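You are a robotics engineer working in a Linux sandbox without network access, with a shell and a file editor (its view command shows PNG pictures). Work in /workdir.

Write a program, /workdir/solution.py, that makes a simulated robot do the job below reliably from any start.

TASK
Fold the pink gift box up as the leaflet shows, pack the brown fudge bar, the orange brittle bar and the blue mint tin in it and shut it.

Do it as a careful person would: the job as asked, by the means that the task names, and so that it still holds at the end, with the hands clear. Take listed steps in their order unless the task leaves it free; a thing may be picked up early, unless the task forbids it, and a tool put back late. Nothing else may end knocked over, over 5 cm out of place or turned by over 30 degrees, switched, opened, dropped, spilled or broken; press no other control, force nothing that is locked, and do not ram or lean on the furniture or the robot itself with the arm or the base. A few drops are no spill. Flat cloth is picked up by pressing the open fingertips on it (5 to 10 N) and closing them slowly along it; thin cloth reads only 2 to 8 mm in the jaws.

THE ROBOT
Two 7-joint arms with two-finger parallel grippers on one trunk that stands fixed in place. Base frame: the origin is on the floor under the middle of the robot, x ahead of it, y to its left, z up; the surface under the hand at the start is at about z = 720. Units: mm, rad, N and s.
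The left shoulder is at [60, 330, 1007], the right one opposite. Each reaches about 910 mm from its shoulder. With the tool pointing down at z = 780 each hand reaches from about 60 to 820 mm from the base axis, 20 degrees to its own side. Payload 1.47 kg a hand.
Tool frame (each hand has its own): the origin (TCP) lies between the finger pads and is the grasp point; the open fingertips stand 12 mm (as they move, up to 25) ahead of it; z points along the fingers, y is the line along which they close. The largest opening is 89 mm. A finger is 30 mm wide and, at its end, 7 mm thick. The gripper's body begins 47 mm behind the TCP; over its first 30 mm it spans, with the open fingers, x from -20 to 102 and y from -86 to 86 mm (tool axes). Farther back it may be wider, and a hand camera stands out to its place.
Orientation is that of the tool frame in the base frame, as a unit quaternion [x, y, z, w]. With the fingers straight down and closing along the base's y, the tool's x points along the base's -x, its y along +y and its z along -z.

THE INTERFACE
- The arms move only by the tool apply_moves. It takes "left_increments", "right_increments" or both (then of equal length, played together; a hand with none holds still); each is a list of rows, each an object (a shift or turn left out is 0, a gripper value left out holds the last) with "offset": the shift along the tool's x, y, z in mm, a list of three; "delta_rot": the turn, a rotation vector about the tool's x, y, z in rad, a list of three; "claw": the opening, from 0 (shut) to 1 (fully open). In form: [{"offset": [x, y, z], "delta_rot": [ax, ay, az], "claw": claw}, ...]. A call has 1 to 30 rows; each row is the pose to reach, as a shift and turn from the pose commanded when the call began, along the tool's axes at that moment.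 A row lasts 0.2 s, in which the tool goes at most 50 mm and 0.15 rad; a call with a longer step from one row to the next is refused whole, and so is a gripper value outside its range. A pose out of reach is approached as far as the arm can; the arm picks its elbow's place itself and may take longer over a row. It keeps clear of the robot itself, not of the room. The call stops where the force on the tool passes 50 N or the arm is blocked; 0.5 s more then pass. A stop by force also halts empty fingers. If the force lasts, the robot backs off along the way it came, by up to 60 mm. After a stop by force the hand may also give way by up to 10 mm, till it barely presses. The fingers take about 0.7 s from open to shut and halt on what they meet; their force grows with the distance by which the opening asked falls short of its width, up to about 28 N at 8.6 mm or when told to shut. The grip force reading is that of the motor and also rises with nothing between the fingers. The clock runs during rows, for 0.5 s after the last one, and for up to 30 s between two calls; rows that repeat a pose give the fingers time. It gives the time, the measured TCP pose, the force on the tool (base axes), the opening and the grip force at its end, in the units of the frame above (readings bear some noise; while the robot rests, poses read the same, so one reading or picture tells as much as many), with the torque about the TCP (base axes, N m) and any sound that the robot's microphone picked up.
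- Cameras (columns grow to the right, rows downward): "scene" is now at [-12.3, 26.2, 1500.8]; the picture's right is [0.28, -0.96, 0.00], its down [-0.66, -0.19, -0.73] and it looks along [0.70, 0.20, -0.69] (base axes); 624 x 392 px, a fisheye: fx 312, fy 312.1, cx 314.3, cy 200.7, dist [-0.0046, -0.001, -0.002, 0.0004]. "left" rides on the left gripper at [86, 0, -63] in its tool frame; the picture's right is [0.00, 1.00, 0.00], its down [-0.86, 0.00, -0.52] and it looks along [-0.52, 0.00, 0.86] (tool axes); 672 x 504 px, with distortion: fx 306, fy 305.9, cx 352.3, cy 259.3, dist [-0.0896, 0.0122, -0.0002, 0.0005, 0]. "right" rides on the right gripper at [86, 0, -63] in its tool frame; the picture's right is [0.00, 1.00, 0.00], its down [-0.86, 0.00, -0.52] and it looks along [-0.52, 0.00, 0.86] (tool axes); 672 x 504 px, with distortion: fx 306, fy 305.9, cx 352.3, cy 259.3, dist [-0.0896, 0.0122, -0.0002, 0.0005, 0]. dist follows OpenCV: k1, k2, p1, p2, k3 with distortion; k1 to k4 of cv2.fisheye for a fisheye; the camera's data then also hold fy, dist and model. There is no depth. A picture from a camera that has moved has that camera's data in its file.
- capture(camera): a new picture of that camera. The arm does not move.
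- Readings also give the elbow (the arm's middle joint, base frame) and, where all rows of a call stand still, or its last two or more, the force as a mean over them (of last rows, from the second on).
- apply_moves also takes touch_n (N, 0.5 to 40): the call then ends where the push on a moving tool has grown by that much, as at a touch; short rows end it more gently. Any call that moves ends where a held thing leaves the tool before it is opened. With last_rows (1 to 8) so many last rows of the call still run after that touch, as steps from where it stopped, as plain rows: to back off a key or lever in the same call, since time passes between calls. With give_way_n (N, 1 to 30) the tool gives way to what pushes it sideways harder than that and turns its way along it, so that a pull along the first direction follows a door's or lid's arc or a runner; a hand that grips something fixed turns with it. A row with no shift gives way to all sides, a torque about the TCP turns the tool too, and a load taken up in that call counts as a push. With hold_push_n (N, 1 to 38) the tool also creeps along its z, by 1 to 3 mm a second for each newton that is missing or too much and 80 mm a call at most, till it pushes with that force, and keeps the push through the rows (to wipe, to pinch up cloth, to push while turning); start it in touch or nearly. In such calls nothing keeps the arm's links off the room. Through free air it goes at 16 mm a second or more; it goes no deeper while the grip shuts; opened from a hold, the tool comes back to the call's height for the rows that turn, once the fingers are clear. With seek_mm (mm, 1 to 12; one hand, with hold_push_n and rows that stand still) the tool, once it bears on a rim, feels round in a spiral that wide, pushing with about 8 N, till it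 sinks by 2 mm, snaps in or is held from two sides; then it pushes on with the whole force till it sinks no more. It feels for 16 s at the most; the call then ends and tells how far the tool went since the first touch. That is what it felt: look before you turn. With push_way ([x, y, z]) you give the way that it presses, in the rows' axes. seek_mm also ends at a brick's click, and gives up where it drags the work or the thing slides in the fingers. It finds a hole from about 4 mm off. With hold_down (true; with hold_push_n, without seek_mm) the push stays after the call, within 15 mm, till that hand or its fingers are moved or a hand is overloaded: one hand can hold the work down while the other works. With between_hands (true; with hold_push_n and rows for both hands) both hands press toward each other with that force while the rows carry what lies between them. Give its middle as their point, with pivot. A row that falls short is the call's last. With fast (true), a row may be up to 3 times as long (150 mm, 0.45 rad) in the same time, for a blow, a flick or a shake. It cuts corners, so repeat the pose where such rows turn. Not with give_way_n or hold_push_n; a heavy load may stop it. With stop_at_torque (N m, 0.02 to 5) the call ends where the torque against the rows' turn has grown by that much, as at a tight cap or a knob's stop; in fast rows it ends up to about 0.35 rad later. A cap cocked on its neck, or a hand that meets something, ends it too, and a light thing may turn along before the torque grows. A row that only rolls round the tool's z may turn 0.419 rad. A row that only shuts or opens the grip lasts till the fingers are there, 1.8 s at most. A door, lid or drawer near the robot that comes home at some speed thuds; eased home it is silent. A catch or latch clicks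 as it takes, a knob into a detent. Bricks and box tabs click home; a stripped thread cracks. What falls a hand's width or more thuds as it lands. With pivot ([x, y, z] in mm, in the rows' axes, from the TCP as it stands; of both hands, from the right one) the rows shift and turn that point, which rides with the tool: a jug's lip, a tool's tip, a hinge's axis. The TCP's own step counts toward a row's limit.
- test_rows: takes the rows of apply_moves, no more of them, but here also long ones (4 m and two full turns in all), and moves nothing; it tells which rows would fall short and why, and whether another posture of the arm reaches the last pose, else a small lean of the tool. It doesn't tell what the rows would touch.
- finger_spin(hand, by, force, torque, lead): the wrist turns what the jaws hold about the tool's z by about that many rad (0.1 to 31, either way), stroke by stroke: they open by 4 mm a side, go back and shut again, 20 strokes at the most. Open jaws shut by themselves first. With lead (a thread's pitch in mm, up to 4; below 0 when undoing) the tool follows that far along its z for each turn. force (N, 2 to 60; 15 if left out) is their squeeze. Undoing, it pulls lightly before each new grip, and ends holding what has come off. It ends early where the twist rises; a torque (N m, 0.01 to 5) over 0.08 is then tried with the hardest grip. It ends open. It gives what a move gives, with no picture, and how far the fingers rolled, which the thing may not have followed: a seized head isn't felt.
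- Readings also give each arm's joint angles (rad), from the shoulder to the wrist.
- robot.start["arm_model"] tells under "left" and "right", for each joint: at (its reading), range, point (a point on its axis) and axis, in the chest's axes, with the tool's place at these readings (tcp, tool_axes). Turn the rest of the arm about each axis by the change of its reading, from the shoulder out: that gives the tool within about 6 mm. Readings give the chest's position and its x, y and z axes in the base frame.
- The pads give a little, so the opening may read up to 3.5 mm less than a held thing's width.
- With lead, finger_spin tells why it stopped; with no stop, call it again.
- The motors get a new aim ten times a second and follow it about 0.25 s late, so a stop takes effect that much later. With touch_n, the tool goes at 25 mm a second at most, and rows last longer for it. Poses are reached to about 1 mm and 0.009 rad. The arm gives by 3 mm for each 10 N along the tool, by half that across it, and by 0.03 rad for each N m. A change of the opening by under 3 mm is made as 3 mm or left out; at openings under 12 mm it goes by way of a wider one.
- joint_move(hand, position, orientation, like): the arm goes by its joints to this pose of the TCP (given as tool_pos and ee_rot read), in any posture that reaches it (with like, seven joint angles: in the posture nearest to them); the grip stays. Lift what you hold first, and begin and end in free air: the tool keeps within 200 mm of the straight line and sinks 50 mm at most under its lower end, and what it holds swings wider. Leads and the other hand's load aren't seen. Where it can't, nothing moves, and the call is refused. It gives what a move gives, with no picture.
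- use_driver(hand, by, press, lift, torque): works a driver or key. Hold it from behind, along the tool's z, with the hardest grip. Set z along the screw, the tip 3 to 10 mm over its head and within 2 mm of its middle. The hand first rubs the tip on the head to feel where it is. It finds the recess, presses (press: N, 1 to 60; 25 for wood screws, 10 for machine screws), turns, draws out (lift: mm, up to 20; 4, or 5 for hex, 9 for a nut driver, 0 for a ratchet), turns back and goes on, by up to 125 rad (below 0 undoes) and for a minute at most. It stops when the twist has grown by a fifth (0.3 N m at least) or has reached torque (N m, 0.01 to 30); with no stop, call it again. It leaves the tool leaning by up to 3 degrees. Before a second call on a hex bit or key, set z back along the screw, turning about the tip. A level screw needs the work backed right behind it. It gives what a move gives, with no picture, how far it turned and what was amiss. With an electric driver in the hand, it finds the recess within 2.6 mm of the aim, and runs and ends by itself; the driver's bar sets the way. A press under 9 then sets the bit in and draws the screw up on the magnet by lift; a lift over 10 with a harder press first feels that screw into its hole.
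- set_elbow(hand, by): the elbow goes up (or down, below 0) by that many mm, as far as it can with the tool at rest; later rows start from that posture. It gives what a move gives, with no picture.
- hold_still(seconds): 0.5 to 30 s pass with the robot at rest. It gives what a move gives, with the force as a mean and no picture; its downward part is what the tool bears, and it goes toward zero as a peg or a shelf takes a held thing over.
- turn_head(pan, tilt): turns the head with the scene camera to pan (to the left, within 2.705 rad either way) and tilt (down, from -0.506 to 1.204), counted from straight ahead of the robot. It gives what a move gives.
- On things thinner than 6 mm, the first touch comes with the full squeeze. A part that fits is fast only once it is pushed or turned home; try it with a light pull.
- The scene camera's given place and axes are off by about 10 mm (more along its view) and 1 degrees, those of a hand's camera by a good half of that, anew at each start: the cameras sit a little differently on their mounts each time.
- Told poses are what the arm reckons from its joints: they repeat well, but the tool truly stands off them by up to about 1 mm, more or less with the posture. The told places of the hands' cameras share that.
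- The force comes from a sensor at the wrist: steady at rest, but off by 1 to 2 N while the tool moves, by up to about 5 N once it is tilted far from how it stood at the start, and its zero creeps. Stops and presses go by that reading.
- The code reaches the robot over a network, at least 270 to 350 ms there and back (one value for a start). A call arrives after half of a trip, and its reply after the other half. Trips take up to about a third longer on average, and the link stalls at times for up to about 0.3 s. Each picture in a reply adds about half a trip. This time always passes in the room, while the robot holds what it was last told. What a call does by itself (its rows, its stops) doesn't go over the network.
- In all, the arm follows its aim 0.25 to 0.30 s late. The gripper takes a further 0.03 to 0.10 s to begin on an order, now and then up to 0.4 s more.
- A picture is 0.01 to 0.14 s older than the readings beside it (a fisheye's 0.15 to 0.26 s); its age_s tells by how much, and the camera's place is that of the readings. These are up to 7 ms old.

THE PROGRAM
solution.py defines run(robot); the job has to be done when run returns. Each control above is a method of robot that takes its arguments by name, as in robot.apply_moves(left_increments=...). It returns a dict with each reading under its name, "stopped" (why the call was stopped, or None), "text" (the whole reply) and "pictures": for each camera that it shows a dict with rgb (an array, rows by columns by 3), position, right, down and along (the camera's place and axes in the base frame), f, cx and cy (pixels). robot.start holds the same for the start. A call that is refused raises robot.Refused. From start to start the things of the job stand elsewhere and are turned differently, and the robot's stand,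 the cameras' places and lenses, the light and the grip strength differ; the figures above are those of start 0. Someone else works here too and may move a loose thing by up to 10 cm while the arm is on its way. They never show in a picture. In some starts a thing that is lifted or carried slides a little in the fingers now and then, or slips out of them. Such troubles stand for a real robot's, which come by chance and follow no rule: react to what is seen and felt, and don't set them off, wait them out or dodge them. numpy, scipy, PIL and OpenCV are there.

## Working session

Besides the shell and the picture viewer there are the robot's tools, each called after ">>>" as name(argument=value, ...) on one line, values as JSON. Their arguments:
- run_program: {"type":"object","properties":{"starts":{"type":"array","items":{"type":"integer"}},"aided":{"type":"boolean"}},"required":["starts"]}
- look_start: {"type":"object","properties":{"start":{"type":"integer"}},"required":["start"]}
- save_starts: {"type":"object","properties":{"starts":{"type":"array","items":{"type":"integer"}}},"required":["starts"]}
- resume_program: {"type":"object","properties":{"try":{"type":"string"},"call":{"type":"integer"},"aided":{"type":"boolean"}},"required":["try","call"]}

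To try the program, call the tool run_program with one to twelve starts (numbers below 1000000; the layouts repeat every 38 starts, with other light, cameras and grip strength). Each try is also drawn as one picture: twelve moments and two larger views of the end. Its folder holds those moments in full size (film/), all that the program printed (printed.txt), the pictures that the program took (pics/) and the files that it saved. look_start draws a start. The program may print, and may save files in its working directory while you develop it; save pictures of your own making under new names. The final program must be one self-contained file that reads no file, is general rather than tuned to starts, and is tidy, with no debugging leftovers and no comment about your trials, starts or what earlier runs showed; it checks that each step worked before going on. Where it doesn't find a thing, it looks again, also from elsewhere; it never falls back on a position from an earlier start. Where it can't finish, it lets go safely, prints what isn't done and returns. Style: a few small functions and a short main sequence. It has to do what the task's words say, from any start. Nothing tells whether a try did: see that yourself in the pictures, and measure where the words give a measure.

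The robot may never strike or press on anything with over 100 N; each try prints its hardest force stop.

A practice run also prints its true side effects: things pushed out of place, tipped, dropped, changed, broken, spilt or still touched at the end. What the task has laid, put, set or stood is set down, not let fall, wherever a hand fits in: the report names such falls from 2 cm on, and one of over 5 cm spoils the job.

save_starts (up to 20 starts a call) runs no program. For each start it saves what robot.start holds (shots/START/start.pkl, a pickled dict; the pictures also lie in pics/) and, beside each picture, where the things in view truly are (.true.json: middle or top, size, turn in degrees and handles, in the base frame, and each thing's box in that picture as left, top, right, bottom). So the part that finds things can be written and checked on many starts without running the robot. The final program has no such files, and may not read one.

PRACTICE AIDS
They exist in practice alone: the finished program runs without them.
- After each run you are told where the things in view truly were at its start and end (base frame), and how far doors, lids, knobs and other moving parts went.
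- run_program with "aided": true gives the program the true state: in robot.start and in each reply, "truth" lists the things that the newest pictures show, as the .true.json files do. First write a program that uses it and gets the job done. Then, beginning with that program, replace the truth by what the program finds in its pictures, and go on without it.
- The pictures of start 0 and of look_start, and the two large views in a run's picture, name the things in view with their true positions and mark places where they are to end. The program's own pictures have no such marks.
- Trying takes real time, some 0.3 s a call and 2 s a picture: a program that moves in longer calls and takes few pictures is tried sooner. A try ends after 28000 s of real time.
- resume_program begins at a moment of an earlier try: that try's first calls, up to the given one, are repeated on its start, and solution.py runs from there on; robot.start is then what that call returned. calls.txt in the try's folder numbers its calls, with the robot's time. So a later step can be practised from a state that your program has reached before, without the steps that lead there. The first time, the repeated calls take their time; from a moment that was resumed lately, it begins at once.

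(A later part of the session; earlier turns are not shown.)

```bash
cd /workdir && cat dev/p3.py
```

```text
# ---------------------------------------------------------------- the arms

Pose = namedtuple("Pose", "position axes width", defaults=[None])
OPEN = 89.0
FINGER = 15.0
PARKING = 400, 270, 160
HAND_CORNERS = np.array([*product((-20, 20), (-80, 80), [-50]), (105, -25, -60), (105, 25, -60)])


def tip_length(width):
    """How far the fingertips stand ahead of the TCP."""
    return np.sqrt(55**2 - (width / 2 - 8.9) ** 2) - 29.9


def pointing(camera, lean=0, toward=0):
    """Tool axes with the fingers down, the camera on one side and the wrist leaning toward another."""
    return turn(heading(toward + 90), lean) @ turn(UP, camera) * [1, -1, -1]


def finger_pose(box, tip, axes, at=(0, 0), width=0):
    """The pose that puts the fingertips' point with tool x, y = at on tip; tip and axes are in box axes."""
    position = box.to_base(tip - axes @ [*at, tip_length(width)])
    return Pose(position, box.axes @ axes * [1, box.mirror, 1], width)


def shifted(pose, shift):
    return pose._replace(position=pose.position + shift)


def lifted(pose, height):
    """The pose with the fingertips at least that high over the table."""
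    return shifted(pose, max(0, TABLE_Z + tip_length(0) + height - pose.position[2]) * UP)


def wrist_of(pose):
    return pose.position - 250 * pose.axes[:, 2]


def rotation_between(a, b):
    return Rotation.from_matrix(a.axes.T @ b.axes).as_rotvec()


def subdivide(poses, step):
    for a, b in zip(poses, poses[1:]):
        shift, spin = b.position - a.position, rotation_between(a, b)
        count = int(np.ceil(max(1, np.linalg.norm(shift) / step, np.linalg.norm(spin) / 0.13)))
        for t in np.arange(1, count + 1) / count:
            yield Pose(a.position + t * shift, a.axes @ Rotation.from_rotvec(t * spin).as_matrix(), b.width)


def arm_shape(model, joints):
    """The tool's pose and each joint's point and axis, from the chest."""
    rot, shift, points, axes = np.eye(3), np.zeros(3), [], []
    bends = Rotation.from_rotvec(model["axis"] * (joints - model["at"])[:, None]).as_matrix()
    for point, axis, bend in zip(model["point"], model["axis"], bends):
        points.append(rot @ point + shift)
        axes.append(rot @ axis)
        rot, shift = rot @ bend, shift + rot @ (point - bend @ point)
    return Pose(rot @ model["tcp"] + shift, rot @ model["tool_axes"].T), np.array(points), np.array(axes)


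def solve_arm(model, pose, swing):
    """Joint angles with the elbow up and the third joint at swing that reach a pose given from the chest, or None."""
    wrist = wrist_of(pose) - model["point"][0]
    sense, bearing = model["axis"][0][2], azimuth(wrist)
    roll = wrap(bearing - azimuth(pose.axes[:, 0]))
    joints = np.array([np.radians(sense * bearing) - swing, 0.4, swing, 1.9, 0, 1.0, np.radians(sense * roll)])
    for _ in range(30 if np.linalg.norm(wrist) < 725 else 0):
        tool, points, axes = arm_shape(model, joints)
        miss = np.r_[(pose.position - tool.position) / 300, tool.axes @ rotation_between(tool, pose)]
        if np.linalg.norm(miss) < 0.002:
            return wrap(joints, 2 * np.pi)
        slope = np.c_[np.cross(axes, tool.position - points) / 300, axes].T * [1, 1, 0, 1, 1, 1, 1]
        joints += np.clip(np.linalg.solve(slope.T @ slope + 0.001 * np.eye(7), slope.T @ miss), -0.25, 0.25)
    return None


class Arm:
    """One arm, with the pose that it was last told to take."""

    def __init__(self, job, side):
        self.job, self.side = job, side
        self.model = {key: np.array(value) for key, value in job.reading["arm_model"][side].items()}
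        self.chest = np.array(job.reading["chest position"])
        self.shoulder = self.chest + self.model["point"][0]
        self.width = OPEN
        self.settle()

    def read(self, name):
        return np.array(self.job.reading[f"{self.side}_{name}"], float)

    def measured(self):
        return Pose(self.read("tool_pos"), Rotation.from_quat(self.read("ee_rot")).as_matrix())

    def force(self):
        return self.read("ft_force") - self.zero

    def settle(self):
        """In free air, take the readings as the aim and as no force."""
        self.aim, self.zero = self.measured(), self.read("ft_force")

    def posture(self, pose):
        """How awkward the pose is to reach, clear of the wall and of the joints' ends, and the joint angles for it."""
        best = np.inf, None
        for swing in (0, 0.3, -0.3, 0.6, -0.6):
            joints = solve_arm(self.model, shifted(pose, -self.chest), swing) if abs(swing) < best[0] else None
            if joints is not None:
                slack = np.min((joints[:, None] - self.model["range"]) * [1, -1])
                links = self.job.table.to_wall(arm_shape(self.model, joints)[1][2:] + self.chest).min() - 65
                hand = self.job.table.to_wall(pose.position + HAND_CORNERS @ pose.axes.T).min()
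                strain = max(0, 0.25 - slack, 0.8 - joints[3], abs(joints[4]) - 1.3, 0.25 - joints[5])
                cost = abs(swing) + 10 * strain + max(0, 40 - min(links, hand)) / 10
                best = min(best, (cost, joints.tolist()))
        return best

    def effort(self, poses):
        """How badly the poses suit this arm, while the other one is parked."""
        wrists = np.array([wrist_of(pose) for pose in poses])[:, :2] * [1, np.sign(self.shoulder[1])]
        apart = np.linalg.norm(wrists - np.multiply(PARKING[:2], [1, -1]), axis=1).min()
        return max(self.posture(pose)[0] for pose in poses) + max(0, 250 - apart) / 20 - wrists[:, 1].mean() / 800

    def approach(self, pose):
        """A pose over this one that is clear of the box, drawn toward the shoulder if the arm would be stretched."""
        wrist = (wrist_of(pose) - self.shoulder) * [1, 1, 0]
        return shifted(lifted(pose, self.job.clear_height()), unit(wrist) * min(0, 650 - np.linalg.norm(wrist)))

    def row(self, pose):
        row = {"offset": ((pose.position - self.aim.position) @ self.aim.axes).tolist(),
               "delta_rot": rotation_between(self.aim, pose).tolist()}
        if pose.width is not None and pose.width != self.width:
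            self.width, row["claw"] = pose.width, float(pose.width / OPEN)
        return row

    def move(self, poses, step=40, **options):
        """Go through the poses in rows of at most step mm; returns why it stopped early, or None."""
        path, width = list(subdivide([self.aim, *poses], step)), self.width
        for first in range(0, len(path), 30):
            part = path[first:first + 30]
            reply = self.job.call("apply_moves", **{f"{self.side}_increments": [self.row(p) for p in part]}, **options)
            stopped = reply["stopped"] or ("out of reach" if "short by" in reply["text"] else None)
            self.aim = self.measured() if stopped or "hold_push_n" in options else part[-1]._replace(width=None)
            if stopped:
                self.width = width if width == self.width else None
                return stopped
        return None

    def drive(self, poses, step=40, **options):
        """A move that has to run to its end."""
        stopped = self.move(poses, step, **options)
        if stopped:
            raise Failed(stopped)

    def glide(self, poses, step=40):
        """A move that ends in free air."""
        self.drive(poses, step)
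        self.settle()

    def grip(self, width):
        self.move([self.aim._replace(width=width)] * 3)

    def rise(self, height):
        goal = lifted(self.aim, height)
        if goal.position[2] > self.aim.position[2] + 3:
            if self.move([goal]):
                self.drive([goal])
            self.settle()

    def hover(self, pose, height=None):
        """Rise, by default clear of the box, and go by the joints to that height over the pose."""
        height = height or self.job.clear_height()
        self.rise(height)
        goal = lifted(pose, height)
        if np.allclose(goal.position, self.aim.position, atol=3) and np.allclose(goal.axes, self.aim.axes, atol=0.03):
            return
        joints = self.posture(goal)[1]
        if joints is None:
            raise Failed("out of reach")
        reply = self.job.call("joint_move", hand=self.side, position=goal.position.tolist(),
                              orientation=Rotation.from_matrix(goal.axes).as_quat().tolist(), like=joints)
        self.settle()
        if reply["stopped"]:
            raise Failed(reply["stopped"])

    def park(self, place=PARKING):
        """Wait high up on the arm's own side, looking at the table."""
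        (x, y, camera), side = place, np.sign(self.shoulder[1])
        self.hover(Pose(np.array([x, y * side, 1060]), pointing(camera * side)))

    def descend(self, pose):
        """Come down to the pose through free air, slowly below the box's rim."""
        self.glide([*subdivide([self.aim, lifted(pose, 55)], 40), pose], 10)

    def lower(self, pose, slack=3):
        """Sink to the pose unless something is felt in the way; returns whether the hand got there."""
        self.move([pose], 2.5, touch_n=3)
        return self.measured().position[2] < pose.position[2] + slack

    def touch(self, pose, beyond=6):
        """Sink till the hand bears on what is expected under it at the pose."""
        for _ in range(3):
            self.move([shifted(pose, -beyond * UP)], 2, touch_n=2)
            if self.measured().position[2] < pose.position[2] + 2.6:
                return
        raise Failed("something is in the hand's way")

    def push(self, poses, force, way, step=40, **options):
        """Go through the poses while pushing that way (base axes) with that force."""
        self.drive(poses, step, hold_push_n=float(np.clip(force - self.zero @ way, 1, 38)),
                   push_way=(way @ self.aim.axes).tolist(), **options)

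    def press(self, pose, force, **options):
        self.descend(shifted(pose, 6 * UP))
        self.touch(pose)
        self.push([self.aim] * 3, force, -UP, **options)

    def relieve(self, force, way, free, bias=0):
        """Keep pushing and give way a little along the free directions, to leave only bias there; returns the shift."""
        shift = np.zeros(3)
        for most in (7, 9.5):
            wanted = shift + free @ ((self.force() + bias) @ free) / 1.25
            wanted *= most / max(most, np.linalg.norm(wanted))
            if np.linalg.norm(wanted - shift) > 2:
                self.push([shifted(self.aim, wanted - shift)] * 4, force, way, hold_down=True)
                shift = wanted
        return shift

    @contextmanager
    def holding(self, pose, force, bias=0):
        """Pin the work down at the pose, with no sideways force on it but bias."""
        self.press(pose, force, hold_down=True)
        shift = self.relieve(force, -UP, np.eye(3, 2), bias)
        yield
        self.move([shifted(self.aim, 0.4 * force * UP - shift)], 8)


class Stroke:
    """Work of shut fingers in an upright plane of the box; a point is (out, up[, lean]) of their inner lower edge."""

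    def __init__(self, arm, box, origin, out):
        self.arm, self.box, self.out = arm, box, out
        self.origin = np.array([*origin, 0.0])
        self.outward = box.axes @ heading(out)

    def pose(self, out, up, lean=0):
        tip = self.origin + out * heading(self.out) + up * UP
        return finger_pose(self.box, tip, pointing(self.out, lean, self.out), (-FINGER, 0))

    def place(self):
        tool = self.arm.measured()
        tip = self.box.to_box(tool.position + tool.axes @ [-FINGER, 0, tip_length(0)]) - self.origin
        return np.array([tip @ heading(self.out), tip[2]])

    def drive(self, points, step):
        self.arm.drive([self.pose(*point) for point in points], step)

    def glide(self, points, step):
        self.arm.glide([self.pose(*point) for point in points], step)

    def push_in(self, points, force):
        self.arm.push([self.pose(*point) for point in points], force, -self.outward)

    def feel_table(self, out):
        self.arm.descend(self.pose(out, 6))
        self.arm.touch(self.pose(out, 0))
        self.origin[2] += self.place()[1] - 0.5

    def feel_edge(self, out, force):
        """Slide in along the table till the fingers bear on the card's edge, which is then taken to be at out."""
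        self.feel_table(out + 9)
        away = unit((self.arm.aim.position - self.arm.shoulder) * [1, 1, 0])
        flex = 0.25 * force * max(0, away @ self.outward)
        self.push_in([(out + 9, -flex * min(1, i / 5)) for i in range(10)], force)
        found, up = self.place()
        if abs(found - out) > 12:
            raise Failed("the card's edge was not felt")
        self.origin += (found - out) * heading(self.out)
        self.arm.aim = self.pose(out, up - 0.55 * max(0, self.arm.force()[2]) - 0.5)

    def pry(self, length, force, angle):
        """Raise a flat panel of that length by friction on its edge, so that it stays a little off the table."""
        self.feel_edge(length, force)
        begin = np.degrees(np.arcsin(max(0, self.place()[1]) / length))
        self.push_in([(length * cos(a), length * sin(a)) for a in np.linspace(begin, angle, 12)], force)
        self.glide([(length + 14, self.place()[1] - 6), (length + 14, 3)], 8)
```

```bash
cd /workdir && sed -n 1,420p dev/p4.py
```

```text
# ---------------------------------------------------------------- looking

WIDE_SEARCH = 30, 30, 20, 12, 8, 5, 3, 2


class Job:
    """The robot and what it knows of the scene."""

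    def __init__(self, robot):
        self.robot, self.reading = robot, robot.start
        self.arms = [Arm(self, side) for side in ("left", "right")]
        self.cameras = dict.fromkeys(MOUNT_DOUBT, (np.zeros(6), None))
        self.box = Box(0, 0, 0)
        self.table = clearest(Table(self.glance(pan)) for pan in (0.3, 0))

    def call(self, name, **arguments):
        try:
            self.reading = {**self.reading, **getattr(self.robot, name)(**arguments)}
        except self.robot.Refused as refusal:
            raise Failed(refusal) from None
        return self.reading

    def hands(self):
        """The arm at the box's front and the arm at its lid."""
        return self.arms[::self.box.mirror]

    def reach(self, points):
        """How far the points lie from the nearer shoulder."""
        return np.min([np.linalg.norm((points - arm.shoulder)[..., :2], axis=-1) for arm in self.arms], 0)

    def clear_height(self):
        return max(90, np.vstack(self.box.outlines())[:, 2].max() - TABLE_Z + 35)

    def look(self, *cameras):
        return [View(camera, self.call("capture", camera=camera)["pictures"][camera], *self.cameras[camera])
                for camera in cameras or self.cameras]

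    def glance(self, pan):
        self.call("turn_head", pan=pan, tilt=0.95)
        return self.look("scene")[0]

    def adopt(self, box, views):
        """Keep the box's place, and the cameras' mounts and whites, that these views gave."""
        self.box, self.cameras = box, {view.camera: (view.mount, view.white) for view in views}

    def overviews(self):
        """Views of the whole table, from one set of places after another."""
        for pan, place in ((0, PARKING), (-0.3, (560, 200, 0)), (0.3, (450, 160, 110))):
            for arm in self.arms:
                arm.park(place)
            yield [self.glance(pan), *self.look("left", "right")]


def look_round(job):
    """Find the table and the blank, and from all overviews of the blank how the cameras roughly sit on their mounts."""
    views = [view for overview in job.overviews() for view in overview]
    job.table = clearest(Table(view) for view in views if view.camera == "scene")
    box = fit_box(views, search_box(views[0], job.box, range(0, 360, 4)), PANELS, reaches=WIDE_SEARCH, calibrate=True)
    if job.table.score < 0.4 or not is_shown(views, box):
        raise Failed("the table and the blank were not found")
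    job.adopt(box, views[::-1])


def find_box(job, folds=()):
    """Search the table for the box, as last seen or with these folds made; returns the views that show it."""
    shapes = list(accumulate(folds, lambda box, fold: box.changed(angles=fold), initial=job.box))
    most = 60 if any(job.box.angles.values()) else 180
    for views in job.overviews():
        boxes = (search_box(views[0], shape, job.box.yaw + np.arange(-most, most, 4)) for shape in shapes)
        box = max((fit_box(views, box, PANELS, reaches=WIDE_SEARCH) for box in boxes),
                  key=lambda box: agreement(views, box, PANELS))
        if is_shown(views, box):
            job.box = box
            return views
    raise Failed("the box was not found")


def find_sweets(job, names, overviews):
    """Search the table for these sweets, in one overview after another till all of them show clearly."""
    found = {name: Sweet(name) for name in names}
    for views in overviews:
        for name in names:
            fits = [fit_sweet(view, name, near) for near in spot_sweet(views, name, job.table) for view in views]
            found[name] = clearest([found[name], *(fit for fit in fits if job.table.room(fit.middle) > -15)])
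        if all(sweet.score > 0.6 for sweet in found.values()):
            break
    for sweet in found.values():
        if sweet.score < 0.35:
            raise Failed(f"the {sweet.name} was not found")
    return list(found.values())


def see_sweet(job, arm, sweet, stands):
    """The sweet as the hand's camera shows it, close to where it is thought to be, from the first stand that serves."""
    def from_stand(stand):
        arm.drive([stand] * 3)
        return fit_sweet(*job.look(arm.side), sweet.name, sweet.middle)

    seen = clearest(map(from_stand, stands), 0.55)
    if seen.score < 0.35:
        raise Failed(f"the {sweet.name} is not under the hand")
    return seen


def survey(job):
    """Learn how the cameras sit on their mounts, from views of the blank from all sides."""
    views = job.look("scene")
    for arm, end in zip(job.hands(), (-1, 1)):
        for x, y, height, camera in ((0, 150, 140, 90), (-30, 70, 220, 180), (0, 30, 90, 270)):
            arm.hover(finger_pose(job.box, (x, 43 + y * end, height), pointing(camera * end)))
            views += job.look(arm.side)
        arm.park()
    box = fit_box(views, job.box, PANELS, reaches=(16, 12, 8, 5, 3, 2, 2), calibrate=True)
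    if not all(is_shown([view for view in views if view.camera == camera], box) for camera in job.cameras):
        raise Failed("the blank moved")
    job.adopt(box, views)


def stand_back(job):
    """Take each hand to its own end of the box."""
    for arm in sorted(job.arms, key=lambda arm: arm.aim.position[2]):
        arm.rise(job.clear_height())
    for arm, y, camera in zip(job.hands(), (-130, 150), (270, 90)):
        arm.hover(finger_pose(job.box, (0, y, 140), pointing(camera)))


def stand_over(job):
    """Take one hand, open, over the box and the other away."""
    fore, aft = job.hands()
    aft.park()
    fore.hover(finger_pose(job.box, (0, -10, 140), pointing(270)))
    fore.grip(OPEN)


def see_box(job, stand, folds=()):
    """Update the box's place and these folds from a stand, searching for it if it has gone; returns the views."""
    for _ in range(3):
        stand(job)
        views = job.look()
        box = read_folds(views, job.box, folds)
        if is_shown(views, box, 0.6):
            job.box = box
            return views
        find_box(job, folds)
    raise Failed("the box could not be made out")


def check_box(job, *cameras):
    """Make sure that the box still lies where it was last seen."""
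    views = job.look(*cameras)
    box = fit_box(views, job.box, PANELS)
    if not is_shown(views, box) or np.linalg.norm(box.origin - job.box.origin) > 8 or abs(box.yaw - job.box.yaw) > 4:
        raise Failed("the box has moved")


def achieve(job, what, action, folds, done):
    """Repeat the action till it has run through and the pictures show the folds' angles as done."""
    for _ in range(4):
        trouble = None
        try:
            action()
        except Failed as reason:
            trouble = reason
        see_box(job, stand_back, folds)
        if not trouble and done(*(job.box.angles[name] for fold in folds for name in fold)):
            return
        print(f"Trying again to {what}: {trouble or 'the card did not stay so'}")
    raise Failed(f"could not {what}")


# ---------------------------------------------------------------- moving the sweets

CARRY_HEIGHT = 75
Plan = namedtuple("Plan", "cost arm poses")


def cheapest(plans):
    return min(plans, key=lambda plan: plan.cost)


def grasp_pose(name, middle, camera, lean):
    """The pose that holds a sweet low on its sides, the wrist leaning away from the camera."""
    axes = pointing(camera, lean, camera + 180)
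    height = max(9, 3.5 + 4.5 * cos(lean) + FINGER * sin(abs(lean)))
    return Pose(middle + height * UP - (tip_length(SWEETS[name]["width"]) - 4.5) * axes[:, 2], axes)


def way_round_lid(job, start, goal):
    """Stops, at most 200 mm apart, on a way from start to goal that passes beside a raised lid."""
    x, y, _ = job.box.to_box(start)
    aside = np.copysign(150, x)
    corners = [(max(x, aside, key=abs), y, 0), (aside, 0, 0)] if y > 20 and job.box.angles["back"] > 5 else []
    way = [start]
    for point in *map(job.box.to_base, corners), goal:
        way += list(np.linspace(way[-1], point, int(np.linalg.norm(point - way[-1]) / 200 + 1.99))[1:])
    return way


def crowding(box, pose, width):
    """From 0 to 3, how much the box is in the way of a hand that is open for that width."""
    points = place_points(box, *RIMS[:2])
    x, y, z = ((points[points[:, 2] > TABLE_Z + 2 * CARD] - pose.position) @ pose.axes).T
    fingers = (z < 25) & (abs(x) < 20) & (abs(y) < width / 2 + 30 - 0.45 * z)
    body = (abs(x) < 45) & (abs(y) < 90) | (abs(x - 55) < 55) & (abs(y) < 35)
    return min(3, 0.15 * np.sum(np.where(z < -40, body, fingers)))


def plan_carry(job, sweet, goal, cameras):
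    """The easiest way to bring the sweet to goal, ending with the camera on one of these sides."""
    way, width = way_round_lid(job, sweet.middle, goal), SWEETS[sweet.name]["width"]
    sides = range(0, 360, 30) if sweet.name == "mint tin" else (sweet.yaw, sweet.yaw + 180)

    def plan(arm, lean):
        def best_roll(middle, bearing, choice):
            def cost(camera):
                pose = grasp_pose(sweet.name, middle, camera, lean)
                return abs(wrap(camera - bearing)) / 400 + arm.posture(pose)[0] + crowding(job.box, pose, width)

            return wrap(min(choice, key=cost) - bearing)

        bearings = azimuth((way - arm.shoulder).T)
        rolls = np.linspace(best_roll(way[0], bearings[0], sides), best_roll(goal, bearings[-1], cameras), len(way))
        poses = [grasp_pose(sweet.name, *stop, lean) for stop in zip(way, bearings + rolls)]
        passed = [arm.approach(poses[0]), poses[0], *(lifted(pose, CARRY_HEIGHT) for pose in poses), poses[-1]]
        return Plan(arm.effort(passed) + crowding(job.box, poses[0], width) + abs(lean - 3) / 30, arm, poses)

    return cheapest(plan(arm, lean) for arm in job.arms for lean in (0, 20, -20, 35))


def unfitness(job, spots, area, others=()):
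    """How badly each spot suits a sweet that is to be picked up later and has to stay off the area."""
    reach = job.reach(spots)
    gaps = [area.query(spots[:, :2])[0] - 75, 790 - reach, reach - 280,
            job.table.free(spots) - 55, job.table.room(spots) - 70, job.table.to_wall(spots) - 140]
    gaps += [np.linalg.norm(spots - other.middle, axis=1) - 115 for other in others]
    return 200 * ramp(reach, 680, 740) - 30 * np.minimum(gaps, 0).sum(0)


def rake(job, sweet):
    """Push a sweet that cannot be gripped where it lies along the table, to a better place close by."""
    size, area = SWEETS[sweet.name], KDTree(place_points(job.box, *RIMS[:2])[:, :2])

    def route(way, distance):
        behind = FINGER + (size["width"] + (size["length"] - size["width"]) * abs(cos(way - sweet.yaw))) / 2
        start, end, goal = sweet.middle + np.outer([-behind - 18, distance - behind, distance], heading(way))
        tight = np.maximum(22 - area.query(np.linspace(start, goal, 12)[:, :2])[0], 0).max()
        return unfitness(job, goal[None], area)[0] + 300 * tight + distance, way, start, end

    def plan(arm, lean, roll):
        poses = [grasp_pose(sweet.name, point, azimuth(sweet.middle - arm.shoulder) + roll, lean) for point in points]
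        hindrance = max(crowding(job.box, pose, 0) for pose in poses) + (abs(lean) + abs(roll)) / 60
        return Plan(arm.effort([arm.approach(poses[0]), *poses]) + hindrance, arm, poses)

    points = min(route(way, distance) for way in range(0, 360, 10) for distance in (45, 80, 120))[2:]
    cost, arm, poses = cheapest(plan(*choice) for choice in product(job.arms, (0, 20, -20, 40, 55), (0, -35, -80, 100)))
    if cost < 5:
        arm.hover(arm.approach(poses[0]))
        arm.glide([lifted(poses[0], 50)._replace(width=0)] * 3)
        if arm.lower(poses[0]):
            arm.move(poses[1:], 5, touch_n=5)


def pick_up(job, arm, sweet, pose):
    """Look at the sweet from above the planned pose and take it where it really lies; returns the pose of the grip."""
    size = SWEETS[sweet.name]
    if sweet.middle[2] == TABLE_Z and arm.posture(pose)[0] + 1.5 * crowding(job.box, pose, size["width"]) > 4:
        raise NoRoom(f"the {sweet.name} cannot be gripped where it lies")
    arm.hover(arm.approach(pose))
    for spare in (24, 7):
        stands = lifted(pose, 70)._replace(width=size["width"] + 24), arm.approach(pose), lifted(pose, 50)
        seen = see_sweet(job, arm, sweet, stands)
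        twist = turn(UP, wrap(seen.yaw - sweet.yaw, 180))
        sweet, pose = seen, Pose(seen.middle + twist @ (pose.position - sweet.middle), twist @ pose.axes)
        arm.glide([lifted(pose, 50)._replace(width=size["width"] + spare)] * 2)
        if arm.lower(pose):
            break
    else:
        raise NoRoom(f"the fingers have no room beside the {sweet.name}")
    again = fit_sweet(*job.look(arm.side), seen.name, seen.middle)
    if again.score > 0.3 and max(np.linalg.norm(again.middle - seen.middle), abs(wrap(again.yaw - seen.yaw, 180))) > 12:
        raise Failed(f"the {sweet.name} has moved")
    arm.grip(size["grip"])
    if not holds(arm, sweet.name):
        arm.grip(size["width"] + spare)
        raise Failed(f"the {sweet.name} was not gripped")
    return pose


def holds(arm, name):
    return arm.read("finger_force") > 1 and abs(arm.read("width") - SWEETS[name]["width"]) < 3


def check_hold(arm, name):
    if not holds(arm, name):
        raise Failed(f"the {name} slipped out")


def bring(arm, name, poses):
    """Take the held sweet through the poses, low over the table, to above the last of them."""
    for pose in poses:
        arm.hover(pose, CARRY_HEIGHT)
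        check_hold(arm, name)


def set_down(arm, name, pose):
    """Lower the sweet to the pose, feeling for room beside it if something is in the way."""
    along = unit(pose.axes[:, 0] * [1, 1, 0])
    for aside in (0, 3, -3, 6, -6):
        goal = shifted(pose, aside * along - UP)
        arm.glide([shifted(goal, 46 * UP)], 12)
        if arm.lower(goal, 13):
            return
        check_hold(arm, name)
    raise Failed(f"there is no room for the {name}")


def put_back(arm, name, poses):
    """Take the sweet back through the poses as far as that goes, and down till it bears on something."""
    with suppress(Failed):
        bring(arm, name, poses)
    floor = shifted(arm.aim, (poses[-1].position - arm.aim.position) * UP)
    for _ in range(3):
        if not holds(arm, name) or arm.lower(floor, 13):
            return


def carry(job, sweet, goal, cameras):
    """Take the sweet to goal and let go; if it cannot be set down there, put it back."""
    cost, arm, poses = plan_carry(job, sweet, goal, cameras)
    try:
        if cost > 10:
            raise NoRoom(f"the {sweet.name} is out of reach")
        poses[0] = pick_up(job, arm, sweet, poses[0])
    except NoRoom:
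        rake(job, sweet)
        raise
    try:
        bring(arm, sweet.name, poses[1:])
        if goal[2] > TABLE_Z:
            check_box(job, arm.side)
        set_down(arm, sweet.name, poses[-1])
    except Failed:
        if holds(arm, sweet.name):
            put_back(arm, sweet.name, poses[-2::-1])
        raise
    finally:
        arm.grip(SWEETS[sweet.name]["width"] + 6)


# ---------------------------------------------------------------- laying the blank ready

BLANK_MIDDLE = np.array([0, 43.0, 0])
BLANK_AREA = np.c_[np.argwhere(footprint(Box(0, 0, 0)))[::3] - 60.0] @ np.eye(2, 3) * CELL
FINGER_ROOM = np.array([(x * side, y, 0) for side in (1, -1)
                        for x, y in ((165, 15), (136, -55), (40, -183), (153, 158), (13, 273))])
Shove = namedtuple("Shove", "cost arm poses force boxes")


def work_place(job):
    """Where the blank should lie: across the robot's middle, within reach and with room round it."""
    places = []
    spots = grid((530, 0), 220, 10.0, 0).reshape(-1, 1, 3)
    for across, skew in product((0, 180), range(-30, 31, 5)):
        box = Box(0, 0, across + skew)
        fore, aft = (arm.shoulder for arm in job.arms[::box.mirror])
        hardest = box.to_base([(-125, -62, 0), (-40, 15, 0), (-145, 15, 0), (133, 158, 0)])
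        arms = (spots + hardest - [fore, fore, aft, aft])[..., :2]
        reach = np.linalg.norm(arms, axis=2).max(1)
        roll = np.abs(wrap(azimuth(box.axes[:, 0]) - azimuth(arms[:, 3].T)))
        wall = job.table.to_wall(spots + box.to_base([(0, -290, 0), (0, 360, 0)])).min(1)
        free = job.table.free(spots + box.to_base(FINGER_ROOM)).min(1)
        cost = (((spots[:, 0, :2] - [530, -20 * box.mirror]) / [40, 70]) ** 2).sum(1) + (skew / 14) ** 2
        cost += np.maximum([reach - 690, 3 * (roll - 157), 40 - wall, 5 - free], 0).sum(0) / 5
        places.append((cost.min() + abs(wrap(across - job.box.yaw)) / 25, *spots[cost.argmin(), 0, :2], box.yaw))
    return Box(*min(places)[1:])


def plan_shove(job, points, along, force, boxes):
    """The easiest way to take shut fingers, pressing down with their width along an azimuth, through the points."""
    def plan(arm, camera):
        poses = [Pose(point + tip_length(0) * UP, pointing(camera), 0) for point in points]
        effort = arm.effort([lifted(poses[0], 90), poses[0], poses[-1], lifted(poses[-1], 90)])
        roll = wrap(camera - azimuth(points[0] - arm.shoulder))
        return Shove(effort + abs(roll) / 600, arm, poses, force, boxes)

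    return cheapest(plan(arm, camera) for arm in job.arms for camera in (along, along + 180))


def plan_drag(job, box, shift):
    """Under a light press the blank follows the fingers for most of their way, without turning."""
    def plan(spot):
        start = box.to_base(BLANK_MIDDLE + spot) - 0.2 * shift
        shove = plan_shove(job, [start, start + shift / 0.8], azimuth(shift), 6, boxes)
        return shove._replace(cost=shove.cost + np.linalg.norm(spot) / 100)

    boxes = [box.changed(shift * part) for part in np.linspace(0, 1, 5)]
    return cheapest(map(plan, product((-30, 0, 30), (-45, 0, 110), [CARD])))


def plan_spin(job, box, angle, edge):
    """Pushed on an edge near one end, the blank turns about a point toward the other."""
    lever = edge[1] - BLANK_MIDDLE[1]
    side = np.sign(angle * lever) * box.mirror
    pivot = box.to_base(BLANK_MIDDLE - [0, 105**2 / lever, 0])
    start, finger = box.to_base([(side * (edge[0] + gap), edge[1], 0) for gap in (FINGER + 18, FINGER)])
    angles = np.linspace(0, angle, 8)
    points = np.array([start] + [pivot + turn(UP, a) @ (finger - pivot) for a in angles])
    boxes = [Box(*(pivot + turn(UP, a) @ (box.origin - pivot))[:2], box.yaw + a) for a in angles]
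    shove = plan_shove(job, points, box.yaw + angle / 2, 4, boxes)
    middle, area = boxes[-1].to_base(BLANK_MIDDLE), swept_area(boxes)
    tight = min(0, job.table.free(points).min() - 25, job.table.room(middle) - 100, 660 - job.reach(middle),
                job.table.cloth.query(area)[0].min() - 15, job.table.to_wall(area).min() - 25)
    return shove._replace(cost=shove.cost - tight / 5)


def swept_area(boxes):
    return np.vstack([box.to_base(BLANK_AREA) for box in boxes])
```

```bash
cd /workdir && sed -n 420,810p dev/p4.py
```

```text
def plan_route(job, goal):
    """Shoves that take the blank to goal: turning wherever there is room for it, else dragging."""
    def remaining(box):
        return goal.to_base(BLANK_MIDDLE) - box.to_base(BLANK_MIDDLE)

    box, route = job.box, []
    while len(route) < 8:
        angle, distance = np.clip(wrap(goal.yaw - box.yaw), -50, 50), np.linalg.norm(remaining(box))
        spins = [plan_spin(job, box, angle, edge) for edge in ((109, 157), (77, -125)) if abs(angle) > 5]
        spins = [spin for spin in spins if spin.cost < 1 or distance < 16]
        if spins:
            route.append(min(spins, key=lambda spin: 100 * spin.cost + np.linalg.norm(remaining(spin.boxes[-1]))))
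        elif distance >= 16:
            route.append(plan_drag(job, box, remaining(box) * min(1, 170 / distance)))
        else:
            break
        box = route[-1].boxes[-1]
    return route


def put_aside(job, sweets, area):
    """Carry one sweet that lies in the area to a free place; returns whether there was one."""
    area, spots = KDTree(area[:, :2]), AREA[::2, ::2].reshape(-1, 3)
    for sweet in sweets:
        size = SWEETS[sweet.name]
        spine = sweet.middle + np.outer([-0.5, 0, 0.5], heading(sweet.yaw)) * (size["length"] - size["width"])
        if area.query(spine[:, :2])[0].min() < 34:
            cost = unfitness(job, spots, area, [other for other in sweets if other is not sweet])
            carry(job, sweet, spots[np.argmin(cost + np.linalg.norm(spots - sweet.middle, axis=1))], range(0, 360, 30))
            return True
    return False


def shove_blank(shove):
    arm, first = shove.arm, shove.poses[0]
    arm.hover(first)
    arm.press(first, shove.force)
    arm.push([shifted(arm.aim, pose.position - first.position) for pose in shove.poses[1:]], shove.force, -UP, 8)


def work_toward(job, goal):
    """Put one sweet aside that is in the blank's way, or else shove the blank once; returns whether that was needed."""
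    sweets = find_sweets(job, SWEETS, chain([find_box(job)], job.overviews()))
    route = plan_route(job, goal)
    boxes = [job.box] + [box for shove in route for box in shove.boxes]
    fingers = [pose.position for shove in route for pose in shove.poses]
    if put_aside(job, sweets, np.vstack([swept_area(boxes), boxes[-1].to_base(FINGER_ROOM), *fingers])):
        return True
    if route:
        shove_blank(route[0])
    return bool(route)


def lay_ready(job):
    """Slide the blank to where both hands can work on it, with the sweets out of the way."""
    goal = None
    for _ in range(32):
        try:
            if goal is None:
                look_round(job)
                goal = work_place(job)
            if not work_toward(job, goal):
                return survey(job)
        except Failed as reason:
            print(f"Trying again to lay the blank ready: {reason}")
    raise Failed("could not lay the blank ready")


# ---------------------------------------------------------------- folding

LOCKED_WALL = 12
Hold = namedtuple("Hold", "x y camera lean toward force bias", defaults=[(0, 0, 0)])
CREASES = {
    "far side": ((-81.5, 15), Hold(35, -10, 90, 25, 270, 33, (-5, 0, 0))),
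    "near side": ((81.5, 15), Hold(-35, -10, 90, 25, 270, 33, (5, 0, 0))),
    "far wing": ((-77, 158), Hold(35, 133, 90, 25, 270, 33, (-5, 0, 0))),
    "near wing": ((77, 158), Hold(-35, 133, 90, 25, 270, 33, (5, 0, 0))),
    "flap": ((0, 198.6), Hold(0, 118, 180, 22, 270, 33, (0, 5, 0))),
}


def pinned(job, worker, start, hold):
    """Bring the worker over its start, look once more, and have the other hand pin the card down."""
    holder = next(arm for arm in job.arms if arm is not worker)
    axes = pointing(hold.camera, hold.lean, hold.toward)
    lowest = -np.sign(axes[2, :2].round(1)) * [FINGER, 4]
    pose = finger_pose(job.box, (hold.x, hold.y, CARD), axes, lowest)
    worker.hover(start)
    holder.hover(pose)
    check_box(job, worker.side, holder.side)
    return holder.holding(pose, hold.force, job.box.axes @ hold.bias)


def crease(job, name, angle, seconds):
    """Get under the panel's edge, turn the panel over to that angle and keep it there for a while."""
    hinge, hold = CREASES[name]
    arm, length, out = job.hands()[1], PANELS[name]["length"], PANELS[name]["out"]
    radius = 0.75 * length

    def on_back(a):
        return np.array([radius * cos(a) + 1.5 * sin(a), 2 + radius * sin(a) - 1.5 * cos(a)])

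    stroke = Stroke(arm, job.box, hinge, out)
    with pinned(job, arm, stroke.pose(length + 9, 0), hold):
        if job.box.angles[name] < 20:
            stroke.pry(length, 15, 38)
        else:
            arm.descend(stroke.pose(length + 14, 4))
        under = [(length * cos(a) - 4, 1 + length * (sin(a) - sin(14))) for a in range(14, 55, 5)]
        stroke.drive([(length + 1, 1), *under], 40)
        stroke.drive([(6, 0.65 * length), *map(on_back, np.linspace(90, angle, 7))], 5)
        aim = on_back(angle)
        for _ in range(3):
            short = azimuth(on_back(angle) - [0, 2]) - azimuth(stroke.place() - [0, 2])
            if short < 3 or np.linalg.norm(arm.force()) > 22:
                break
            aim += on_back(angle) - stroke.place()
            stroke.drive([aim] * 2, 3)
        job.call("hold_still", seconds=seconds)
        stroke.glide([*map(on_back, np.linspace(angle, 90, 5)), (length, radius), (length, 60)], 8)


def fold_sides(job):
    for side in ("far", "near"):
        fold = {f"{side} side": 95, f"{side} front ear": -42, f"{side} back ear": -42}
        achieve(job, f"fold the {side} side up", lambda: crease(job, f"{side} side", 156, 8),
                [fold], lambda wall, *ears: wall > 86)


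def sweep_ears(job, end):
    """Sweep both ears at the front (-1) or back (1) end far into the box, lifting their tips over the slots."""
    arm = job.hands()[end > 0]
    hold = Hold(0, -85, 90, 20, 270, 15) if end > 0 else Hold(0, 110, 270, 20, 90, 15)

    def behind(side, a):
        along, face = np.array([-side * sin(a), end * cos(a), 0]), np.array([side * cos(a), end * sin(a), 0])
        lean = np.interp(a, (-30, 45, 110, 152), (0, 30, 30, 0)) * (end < 0)
        height = 6 + np.interp(a, (-30, 55, 110, 152), (0, 1.5, 6, 1)) * (end < 0)
        tip = [81.5 * side, 53.2 * end, height] + 33 * along + face * (1.5 + np.abs(face) @ [FINGER, 4, 0])
        return finger_pose(job.box, tip, pointing(180, lean, 270))

    with pinned(job, arm, behind(1, -75), hold):
        for side in (1, -1):
            arm.glide([lifted(behind(side, -75), 60)])
            arm.descend(behind(side, -75))
            arm.drive([behind(side, a) for a in [*np.linspace(-75, 152, 17), *[152] * (10 if end > 0 else 1)]])
            arm.glide([*(behind(side, a) for a in np.linspace(152, 60, 6)), lifted(behind(side, 60), 60)])


def fold_ears(job):
    for name, end in (("back", 1), ("front", -1)):
        achieve(job, f"fold the {name} ears in", lambda: sweep_ears(job, end),
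                [{f"{side} {name} ear": 85} for side in ("near", "far")], lambda *ears: min(ears) > 60)


def roll_front(job, arm):
    """Raise the front wall, roll its top over the ears and press the inner wall down part of the way."""
    if sum(job.box.angles[name] for name in ("front", "top", "inner")) < 25:
        Stroke(arm, job.box, (10, -99), 270).pry(40.5, 13, 52)
    stroke = Stroke(arm, job.box, (-42, 0), 270)
    rising = [(56.6 + 78 * cos(a), 78 * sin(a) - 9) for a in np.linspace(9, 60, 10)]
    stroke.drive([(153, 3), (141, 1), (137, 1), *rising, (74, 61), (57, 61), (40, 60)], 6)
    stroke.drive([(20, 54), (-5, 43), (-2, 28), (3, 20), (8, 15)], 5)
    job.call("hold_still", seconds=3)
    stroke.glide([(0, 24), (-3, 43), (25, 62), (45, 80), (45, 100)], 10)


def straddle_pose(box, y, z, lean, width=None):
    """The inner fingertip at y, z; with no width given, the outer one just outside the front wall."""
    width = width or (y + 58.5) / cos(lean)
    return finger_pose(box, (-42, y, z), pointing(180, lean, 270), (0, width / 2), width)


def pinch_front(job, arm):
    """Straddle the front wall and squeeze the inner wall against it till its tabs drop into their slots."""
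    start = straddle_pose(job.box, -110, 56, 35, 44)
    arm.hover(start, 100)
    arm.glide([arm.aim._replace(width=44), start], 12)
    try:
        for points in ([(-65, 59, 35, 44), (-42, 55, 35, 44), (-26, 45, 33, 42)],
                       [(-26, 33, 18), (-27.5, 20, 5), (-28, 4, 0)], [(-36, 4, 0), (-44, 4, 0), (-50, 4, 0)]):
            poses = [straddle_pose(job.box, *point) for point in points]
            if arm.move(poses, 5) and arm.move(poses[-1:], 5):
                arm.drive(poses[-1:], 5)
        arm.grip(0)
        for _ in range(10):
            if arm.read("width") > LOCKED_WALL:
                arm.move([shifted(arm.aim, 2.5 * UP * (arm.force()[2] > -9))] * 3)
        if not 2 * CARD < arm.read("width") <= LOCKED_WALL:
            raise Failed("the inner wall did not go home")
    finally:
        arm.grip(max(30, arm.read("width")))
        arm.rise(70)


def fold_front(job):
    arm = job.hands()[0]

    def fold():
        start = Stroke(arm, job.box, (10, 0), 270).pose(149, 0)
        with pinned(job, arm, start, Hold(45, 25, -15, 15, 60, 33, (0, -5, 0))):
            if job.box.angles["front"] < 72:
                roll_front(job, arm)
            pinch_front(job, arm)

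    locked = {"front": 89, "top": 80, "inner": 99}
    achieve(job, "lock the front wall", fold, [locked], lambda front, *rest: front > 72)
    job.box = job.box.changed(angles={**locked, "near front ear": 90, "far front ear": 90})


def fold_lid_edges(job):
    for name in ("far wing", "near wing"):
        achieve(job, f"fold the {name} in", lambda: crease(job, name, 160, 6), [{name: 96}], lambda wing: wing > 89)
    achieve(job, "fold the flap in", lambda: crease(job, "flap", 104, 0.5), [{"flap": 58}], lambda flap: flap > 35)


def lift_lid(job):
    """Pry the lid off the table by the flap's crease, get under it and swing it up together with the back wall."""
    arm = job.hands()[1]
    stroke = Stroke(arm, job.box, (0, 0), 90)
    with pinned(job, arm, stroke.pose(236, 0), Hold(0, -20, 270, 25, 270, 25, (0, 3, 0))):
        arm.descend(stroke.pose(236, 8))
        stroke.drive([(208, 5)], 8)
        if job.box.angles["back"] + job.box.angles["lid"] < 12:
            arm.touch(stroke.pose(208, 0))
            stroke.origin[2] += stroke.place()[1] - 0.5
            stroke.push_in([(208, 0)] * 10, 9)
            edge = stroke.place()[0]
            arm.aim = stroke.pose(edge, -2)
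            stroke.push_in([(edge - 110 * (1 - cos(a)), 110 * sin(a)) for a in np.linspace(0, 22, 12)], 9)
            stroke.drive([(183, 58), (172, 72)], 6)
            stroke.glide([(195, 55), (214, 34), (214, 5)], 12)
        stroke.drive([(203, 3), (189, 4)], 8)
        stroke.drive([(182, 25), (165, 55), (145, 45, 18), (115.5, 27.5, 35)], 8)
        stroke.drive([(56.7 + 66 * cos(a), 1.5 + 66 * sin(a), 35) for a in np.linspace(30, 84, 7)], 6)
        job.call("hold_still", seconds=3)
        stroke.glide([(120, 56, 35), (195, 58, 10), (200, 180)], 15)


def raise_lid(job):
    achieve(job, "raise the lid", lambda: lift_lid(job),
            [{"back": 34, "lid": 23}], lambda back, lid: back > 20 and back + lid > 38)


# ---------------------------------------------------------------- packing and shutting

SEATS = {"fudge bar": (-38, 4.5, CARD), "brittle bar": (38, 4.5, CARD), "mint tin": (0, 3, CARD)}
RIDGE_WAY = np.array([0, -sin(12), -cos(12)])
RIDGE_FORCE = 21


def spread_bars(job, arm):
    """Open the fingers between the bars, which slides them to the sides and leaves room for the tin."""
    def between(width):
        return finger_pose(job.box, (0, 6, 5.5), pointing(270), width=width)

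    arm.hover(between(0))
    arm.grip(0)
    arm.descend(between(0))
    arm.drive([between(width) for width in (8, 16, 24, 28, 32, 32, 20, 20)])


def look_inside(job):
    """The sweets that lie flat on the box's floor."""
    view = next(view for view in see_box(job, stand_over) if view.camera == job.hands()[0].side)
    inside = {}
    for name, seat in sorted(product(SEATS, SEATS), key=lambda pair: pair[0] != pair[1]):
        sweet = inside.get(name) or fit_sweet(view, name, job.box.to_base(SEATS[seat]))
        if sweet.score > 0.42 and all(np.linalg.norm(sweet.middle - other.middle) > 25 for other in inside.values()):
            inside[name] = sweet
    return inside


def is_seated(box, sweet):
    """Whether the sweet leaves room for the others and for the flap; a bar that has been slid aside has more leeway."""
    x, y, _ = box.to_box(sweet.middle) - SEATS[sweet.name]
    if sweet.name == "mint tin":
        return abs(x) < 12 and abs(y) < 18
    outward = x * np.sign(SEATS[sweet.name][0])
    leeway = 12 if outward > 6 else 7
    return -6 < outward < 22 and abs(y) < leeway and abs(wrap(sweet.yaw - box.yaw - 90, 180)) < 1.4 * leeway


def pack_next(job, name, inside):
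    """Do the next thing that this sweet needs to get to its seat."""
    seat, cameras = SEATS[name], [270]
    if name == "mint tin":
        far, near = (job.box.to_box(inside[bar].middle)[0] for bar in ("fudge bar", "brittle bar"))
        if near - far < 90:
            return spread_bars(job, job.hands()[0])
        seat, cameras = np.add(seat, [(far + near) / 2, 0, 0]), [0, 180]
    job.hands()[0].park()
    sweet = inside.get(name) or find_sweets(job, [name], job.overviews())[0]
    carry(job, sweet, job.box.to_base(seat), [azimuth(job.box.axes @ heading(a)) for a in cameras])


def pack_sweets(job):
    for _ in range(14):
        inside = look_inside(job)
        missing = [name for name in SEATS if name not in inside or not is_seated(job.box, inside[name])]
        if not missing:
            return
        try:
            pack_next(job, missing[0], inside)
        except Failed as reason:
            print(f"Trying again to pack the {missing[0]}: {reason}")
    raise Failed(f"could not pack the {missing[0]}")


def roll_lid(arm, box, lean):
    """Rock the fingers that pin the lid's ridge to that lean, which the lid then takes."""
    pivot = box.to_box(arm.aim.position + arm.aim.axes @ [7, 0, tip_length(0)])
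    now = np.degrees(np.arccos(-arm.aim.axes[2, 2]))
    leans = [*np.linspace(now, lean, int(abs(lean - now) / 2.5) + 2)[1:], lean]
    arm.push([finger_pose(box, pivot, pointing(90, a, 90), (7, 0)) for a in leans],
             RIDGE_FORCE, box.axes @ RIDGE_WAY, hold_down=True)


def close_lid(job):
    """One hand rocks the lid down by its ridge while the other tucks the flap in behind the front wall."""
    fore, aft = job.hands()
    box = job.box
    front, back = Stroke(fore, box, (0, 0), 270), Stroke(aft, box, (0, 0), 90)
    fore.hover(front.pose(75, 48.5, 30))
    aft.hover(back.pose(195, 58, 10))
    check_box(job, fore.side)
    fore.grip(0)
    front.glide([(75, 90, 30)], 30)
    fore.press(front.pose(47, 47, 30), 12, hold_down=True)
    back.glide([(195, 58, 10)], 30)
    back.drive([(120, 56, 35)], 30)
    back.drive([(52, 56, 35)], 8)
    back.drive([(39.5, 55.8, 35)], 4)
    aft.push([aft.aim] * 8, RIDGE_FORCE, box.axes @ RIDGE_WAY, hold_down=True)
    shift = aft.relieve(RIDGE_FORCE, box.axes @ RIDGE_WAY, box.axes[:, :1])
    fore.glide([shifted(fore.aim, box.axes @ [0, -30, 20])], 10)
    roll_lid(aft, box, 23)
    tuck = [(38.1 + 23 * cos(a) + 1.5 * sin(a), 80.7 - 23 * sin(a) + 1.5 * cos(a), 10) for a in range(10, 86, 15)]
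    front.drive([(85, 90, 10), tuck[0]], 10)
    front.drive([*tuck[1:], (40.5, 52, 10)], 4)
    roll_lid(aft, box, 18)
    front.drive([(40.5, 48, 10)], 4)
    for lean in (14, 9):
        roll_lid(aft, box, lean)
    fore.drive([shifted(fore.aim, box.axes @ [0, -25, 10])], 6)
    fore.glide([shifted(fore.aim, box.axes @ [0, -45, 30])])
    for lean in (4, -2):
        roll_lid(aft, box, lean)
    aft.drive([shifted(aft.aim, 16 * UP - shift)], 2)


def shut_box(job):
    achieve(job, "shut the box", lambda: close_lid(job),
            [{"back": 87, "lid": 95, "flap": 85}], lambda back, lid, flap: back + lid > 171)


# ---------------------------------------------------------------- the job

STEPS = {
    "lay the blank ready": lay_ready,
    "fold the sides up": fold_sides,
    "fold the ears in": fold_ears,
    "lock the front wall": fold_front,
    "fold the wings and the flap in": fold_lid_edges,
    "raise the back wall and the lid": raise_lid,
    "pack the sweets": pack_sweets,
    "shut the box": shut_box,
}


def run(robot):
    job, left = Job(robot), list(STEPS)
    try:
        while left:
            STEPS[left[0]](job)
            left.pop(0)
        print("The box is folded, packed and shut.")
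    except Failed as reason:
        print(f"Stopped: {reason}. Not done: {'; '.join(left)}.")
    for arm in job.arms:
        try:
            arm.park()
        except Failed as reason:
            print(f"The {arm.side} hand could not be taken away: {reason}")
```

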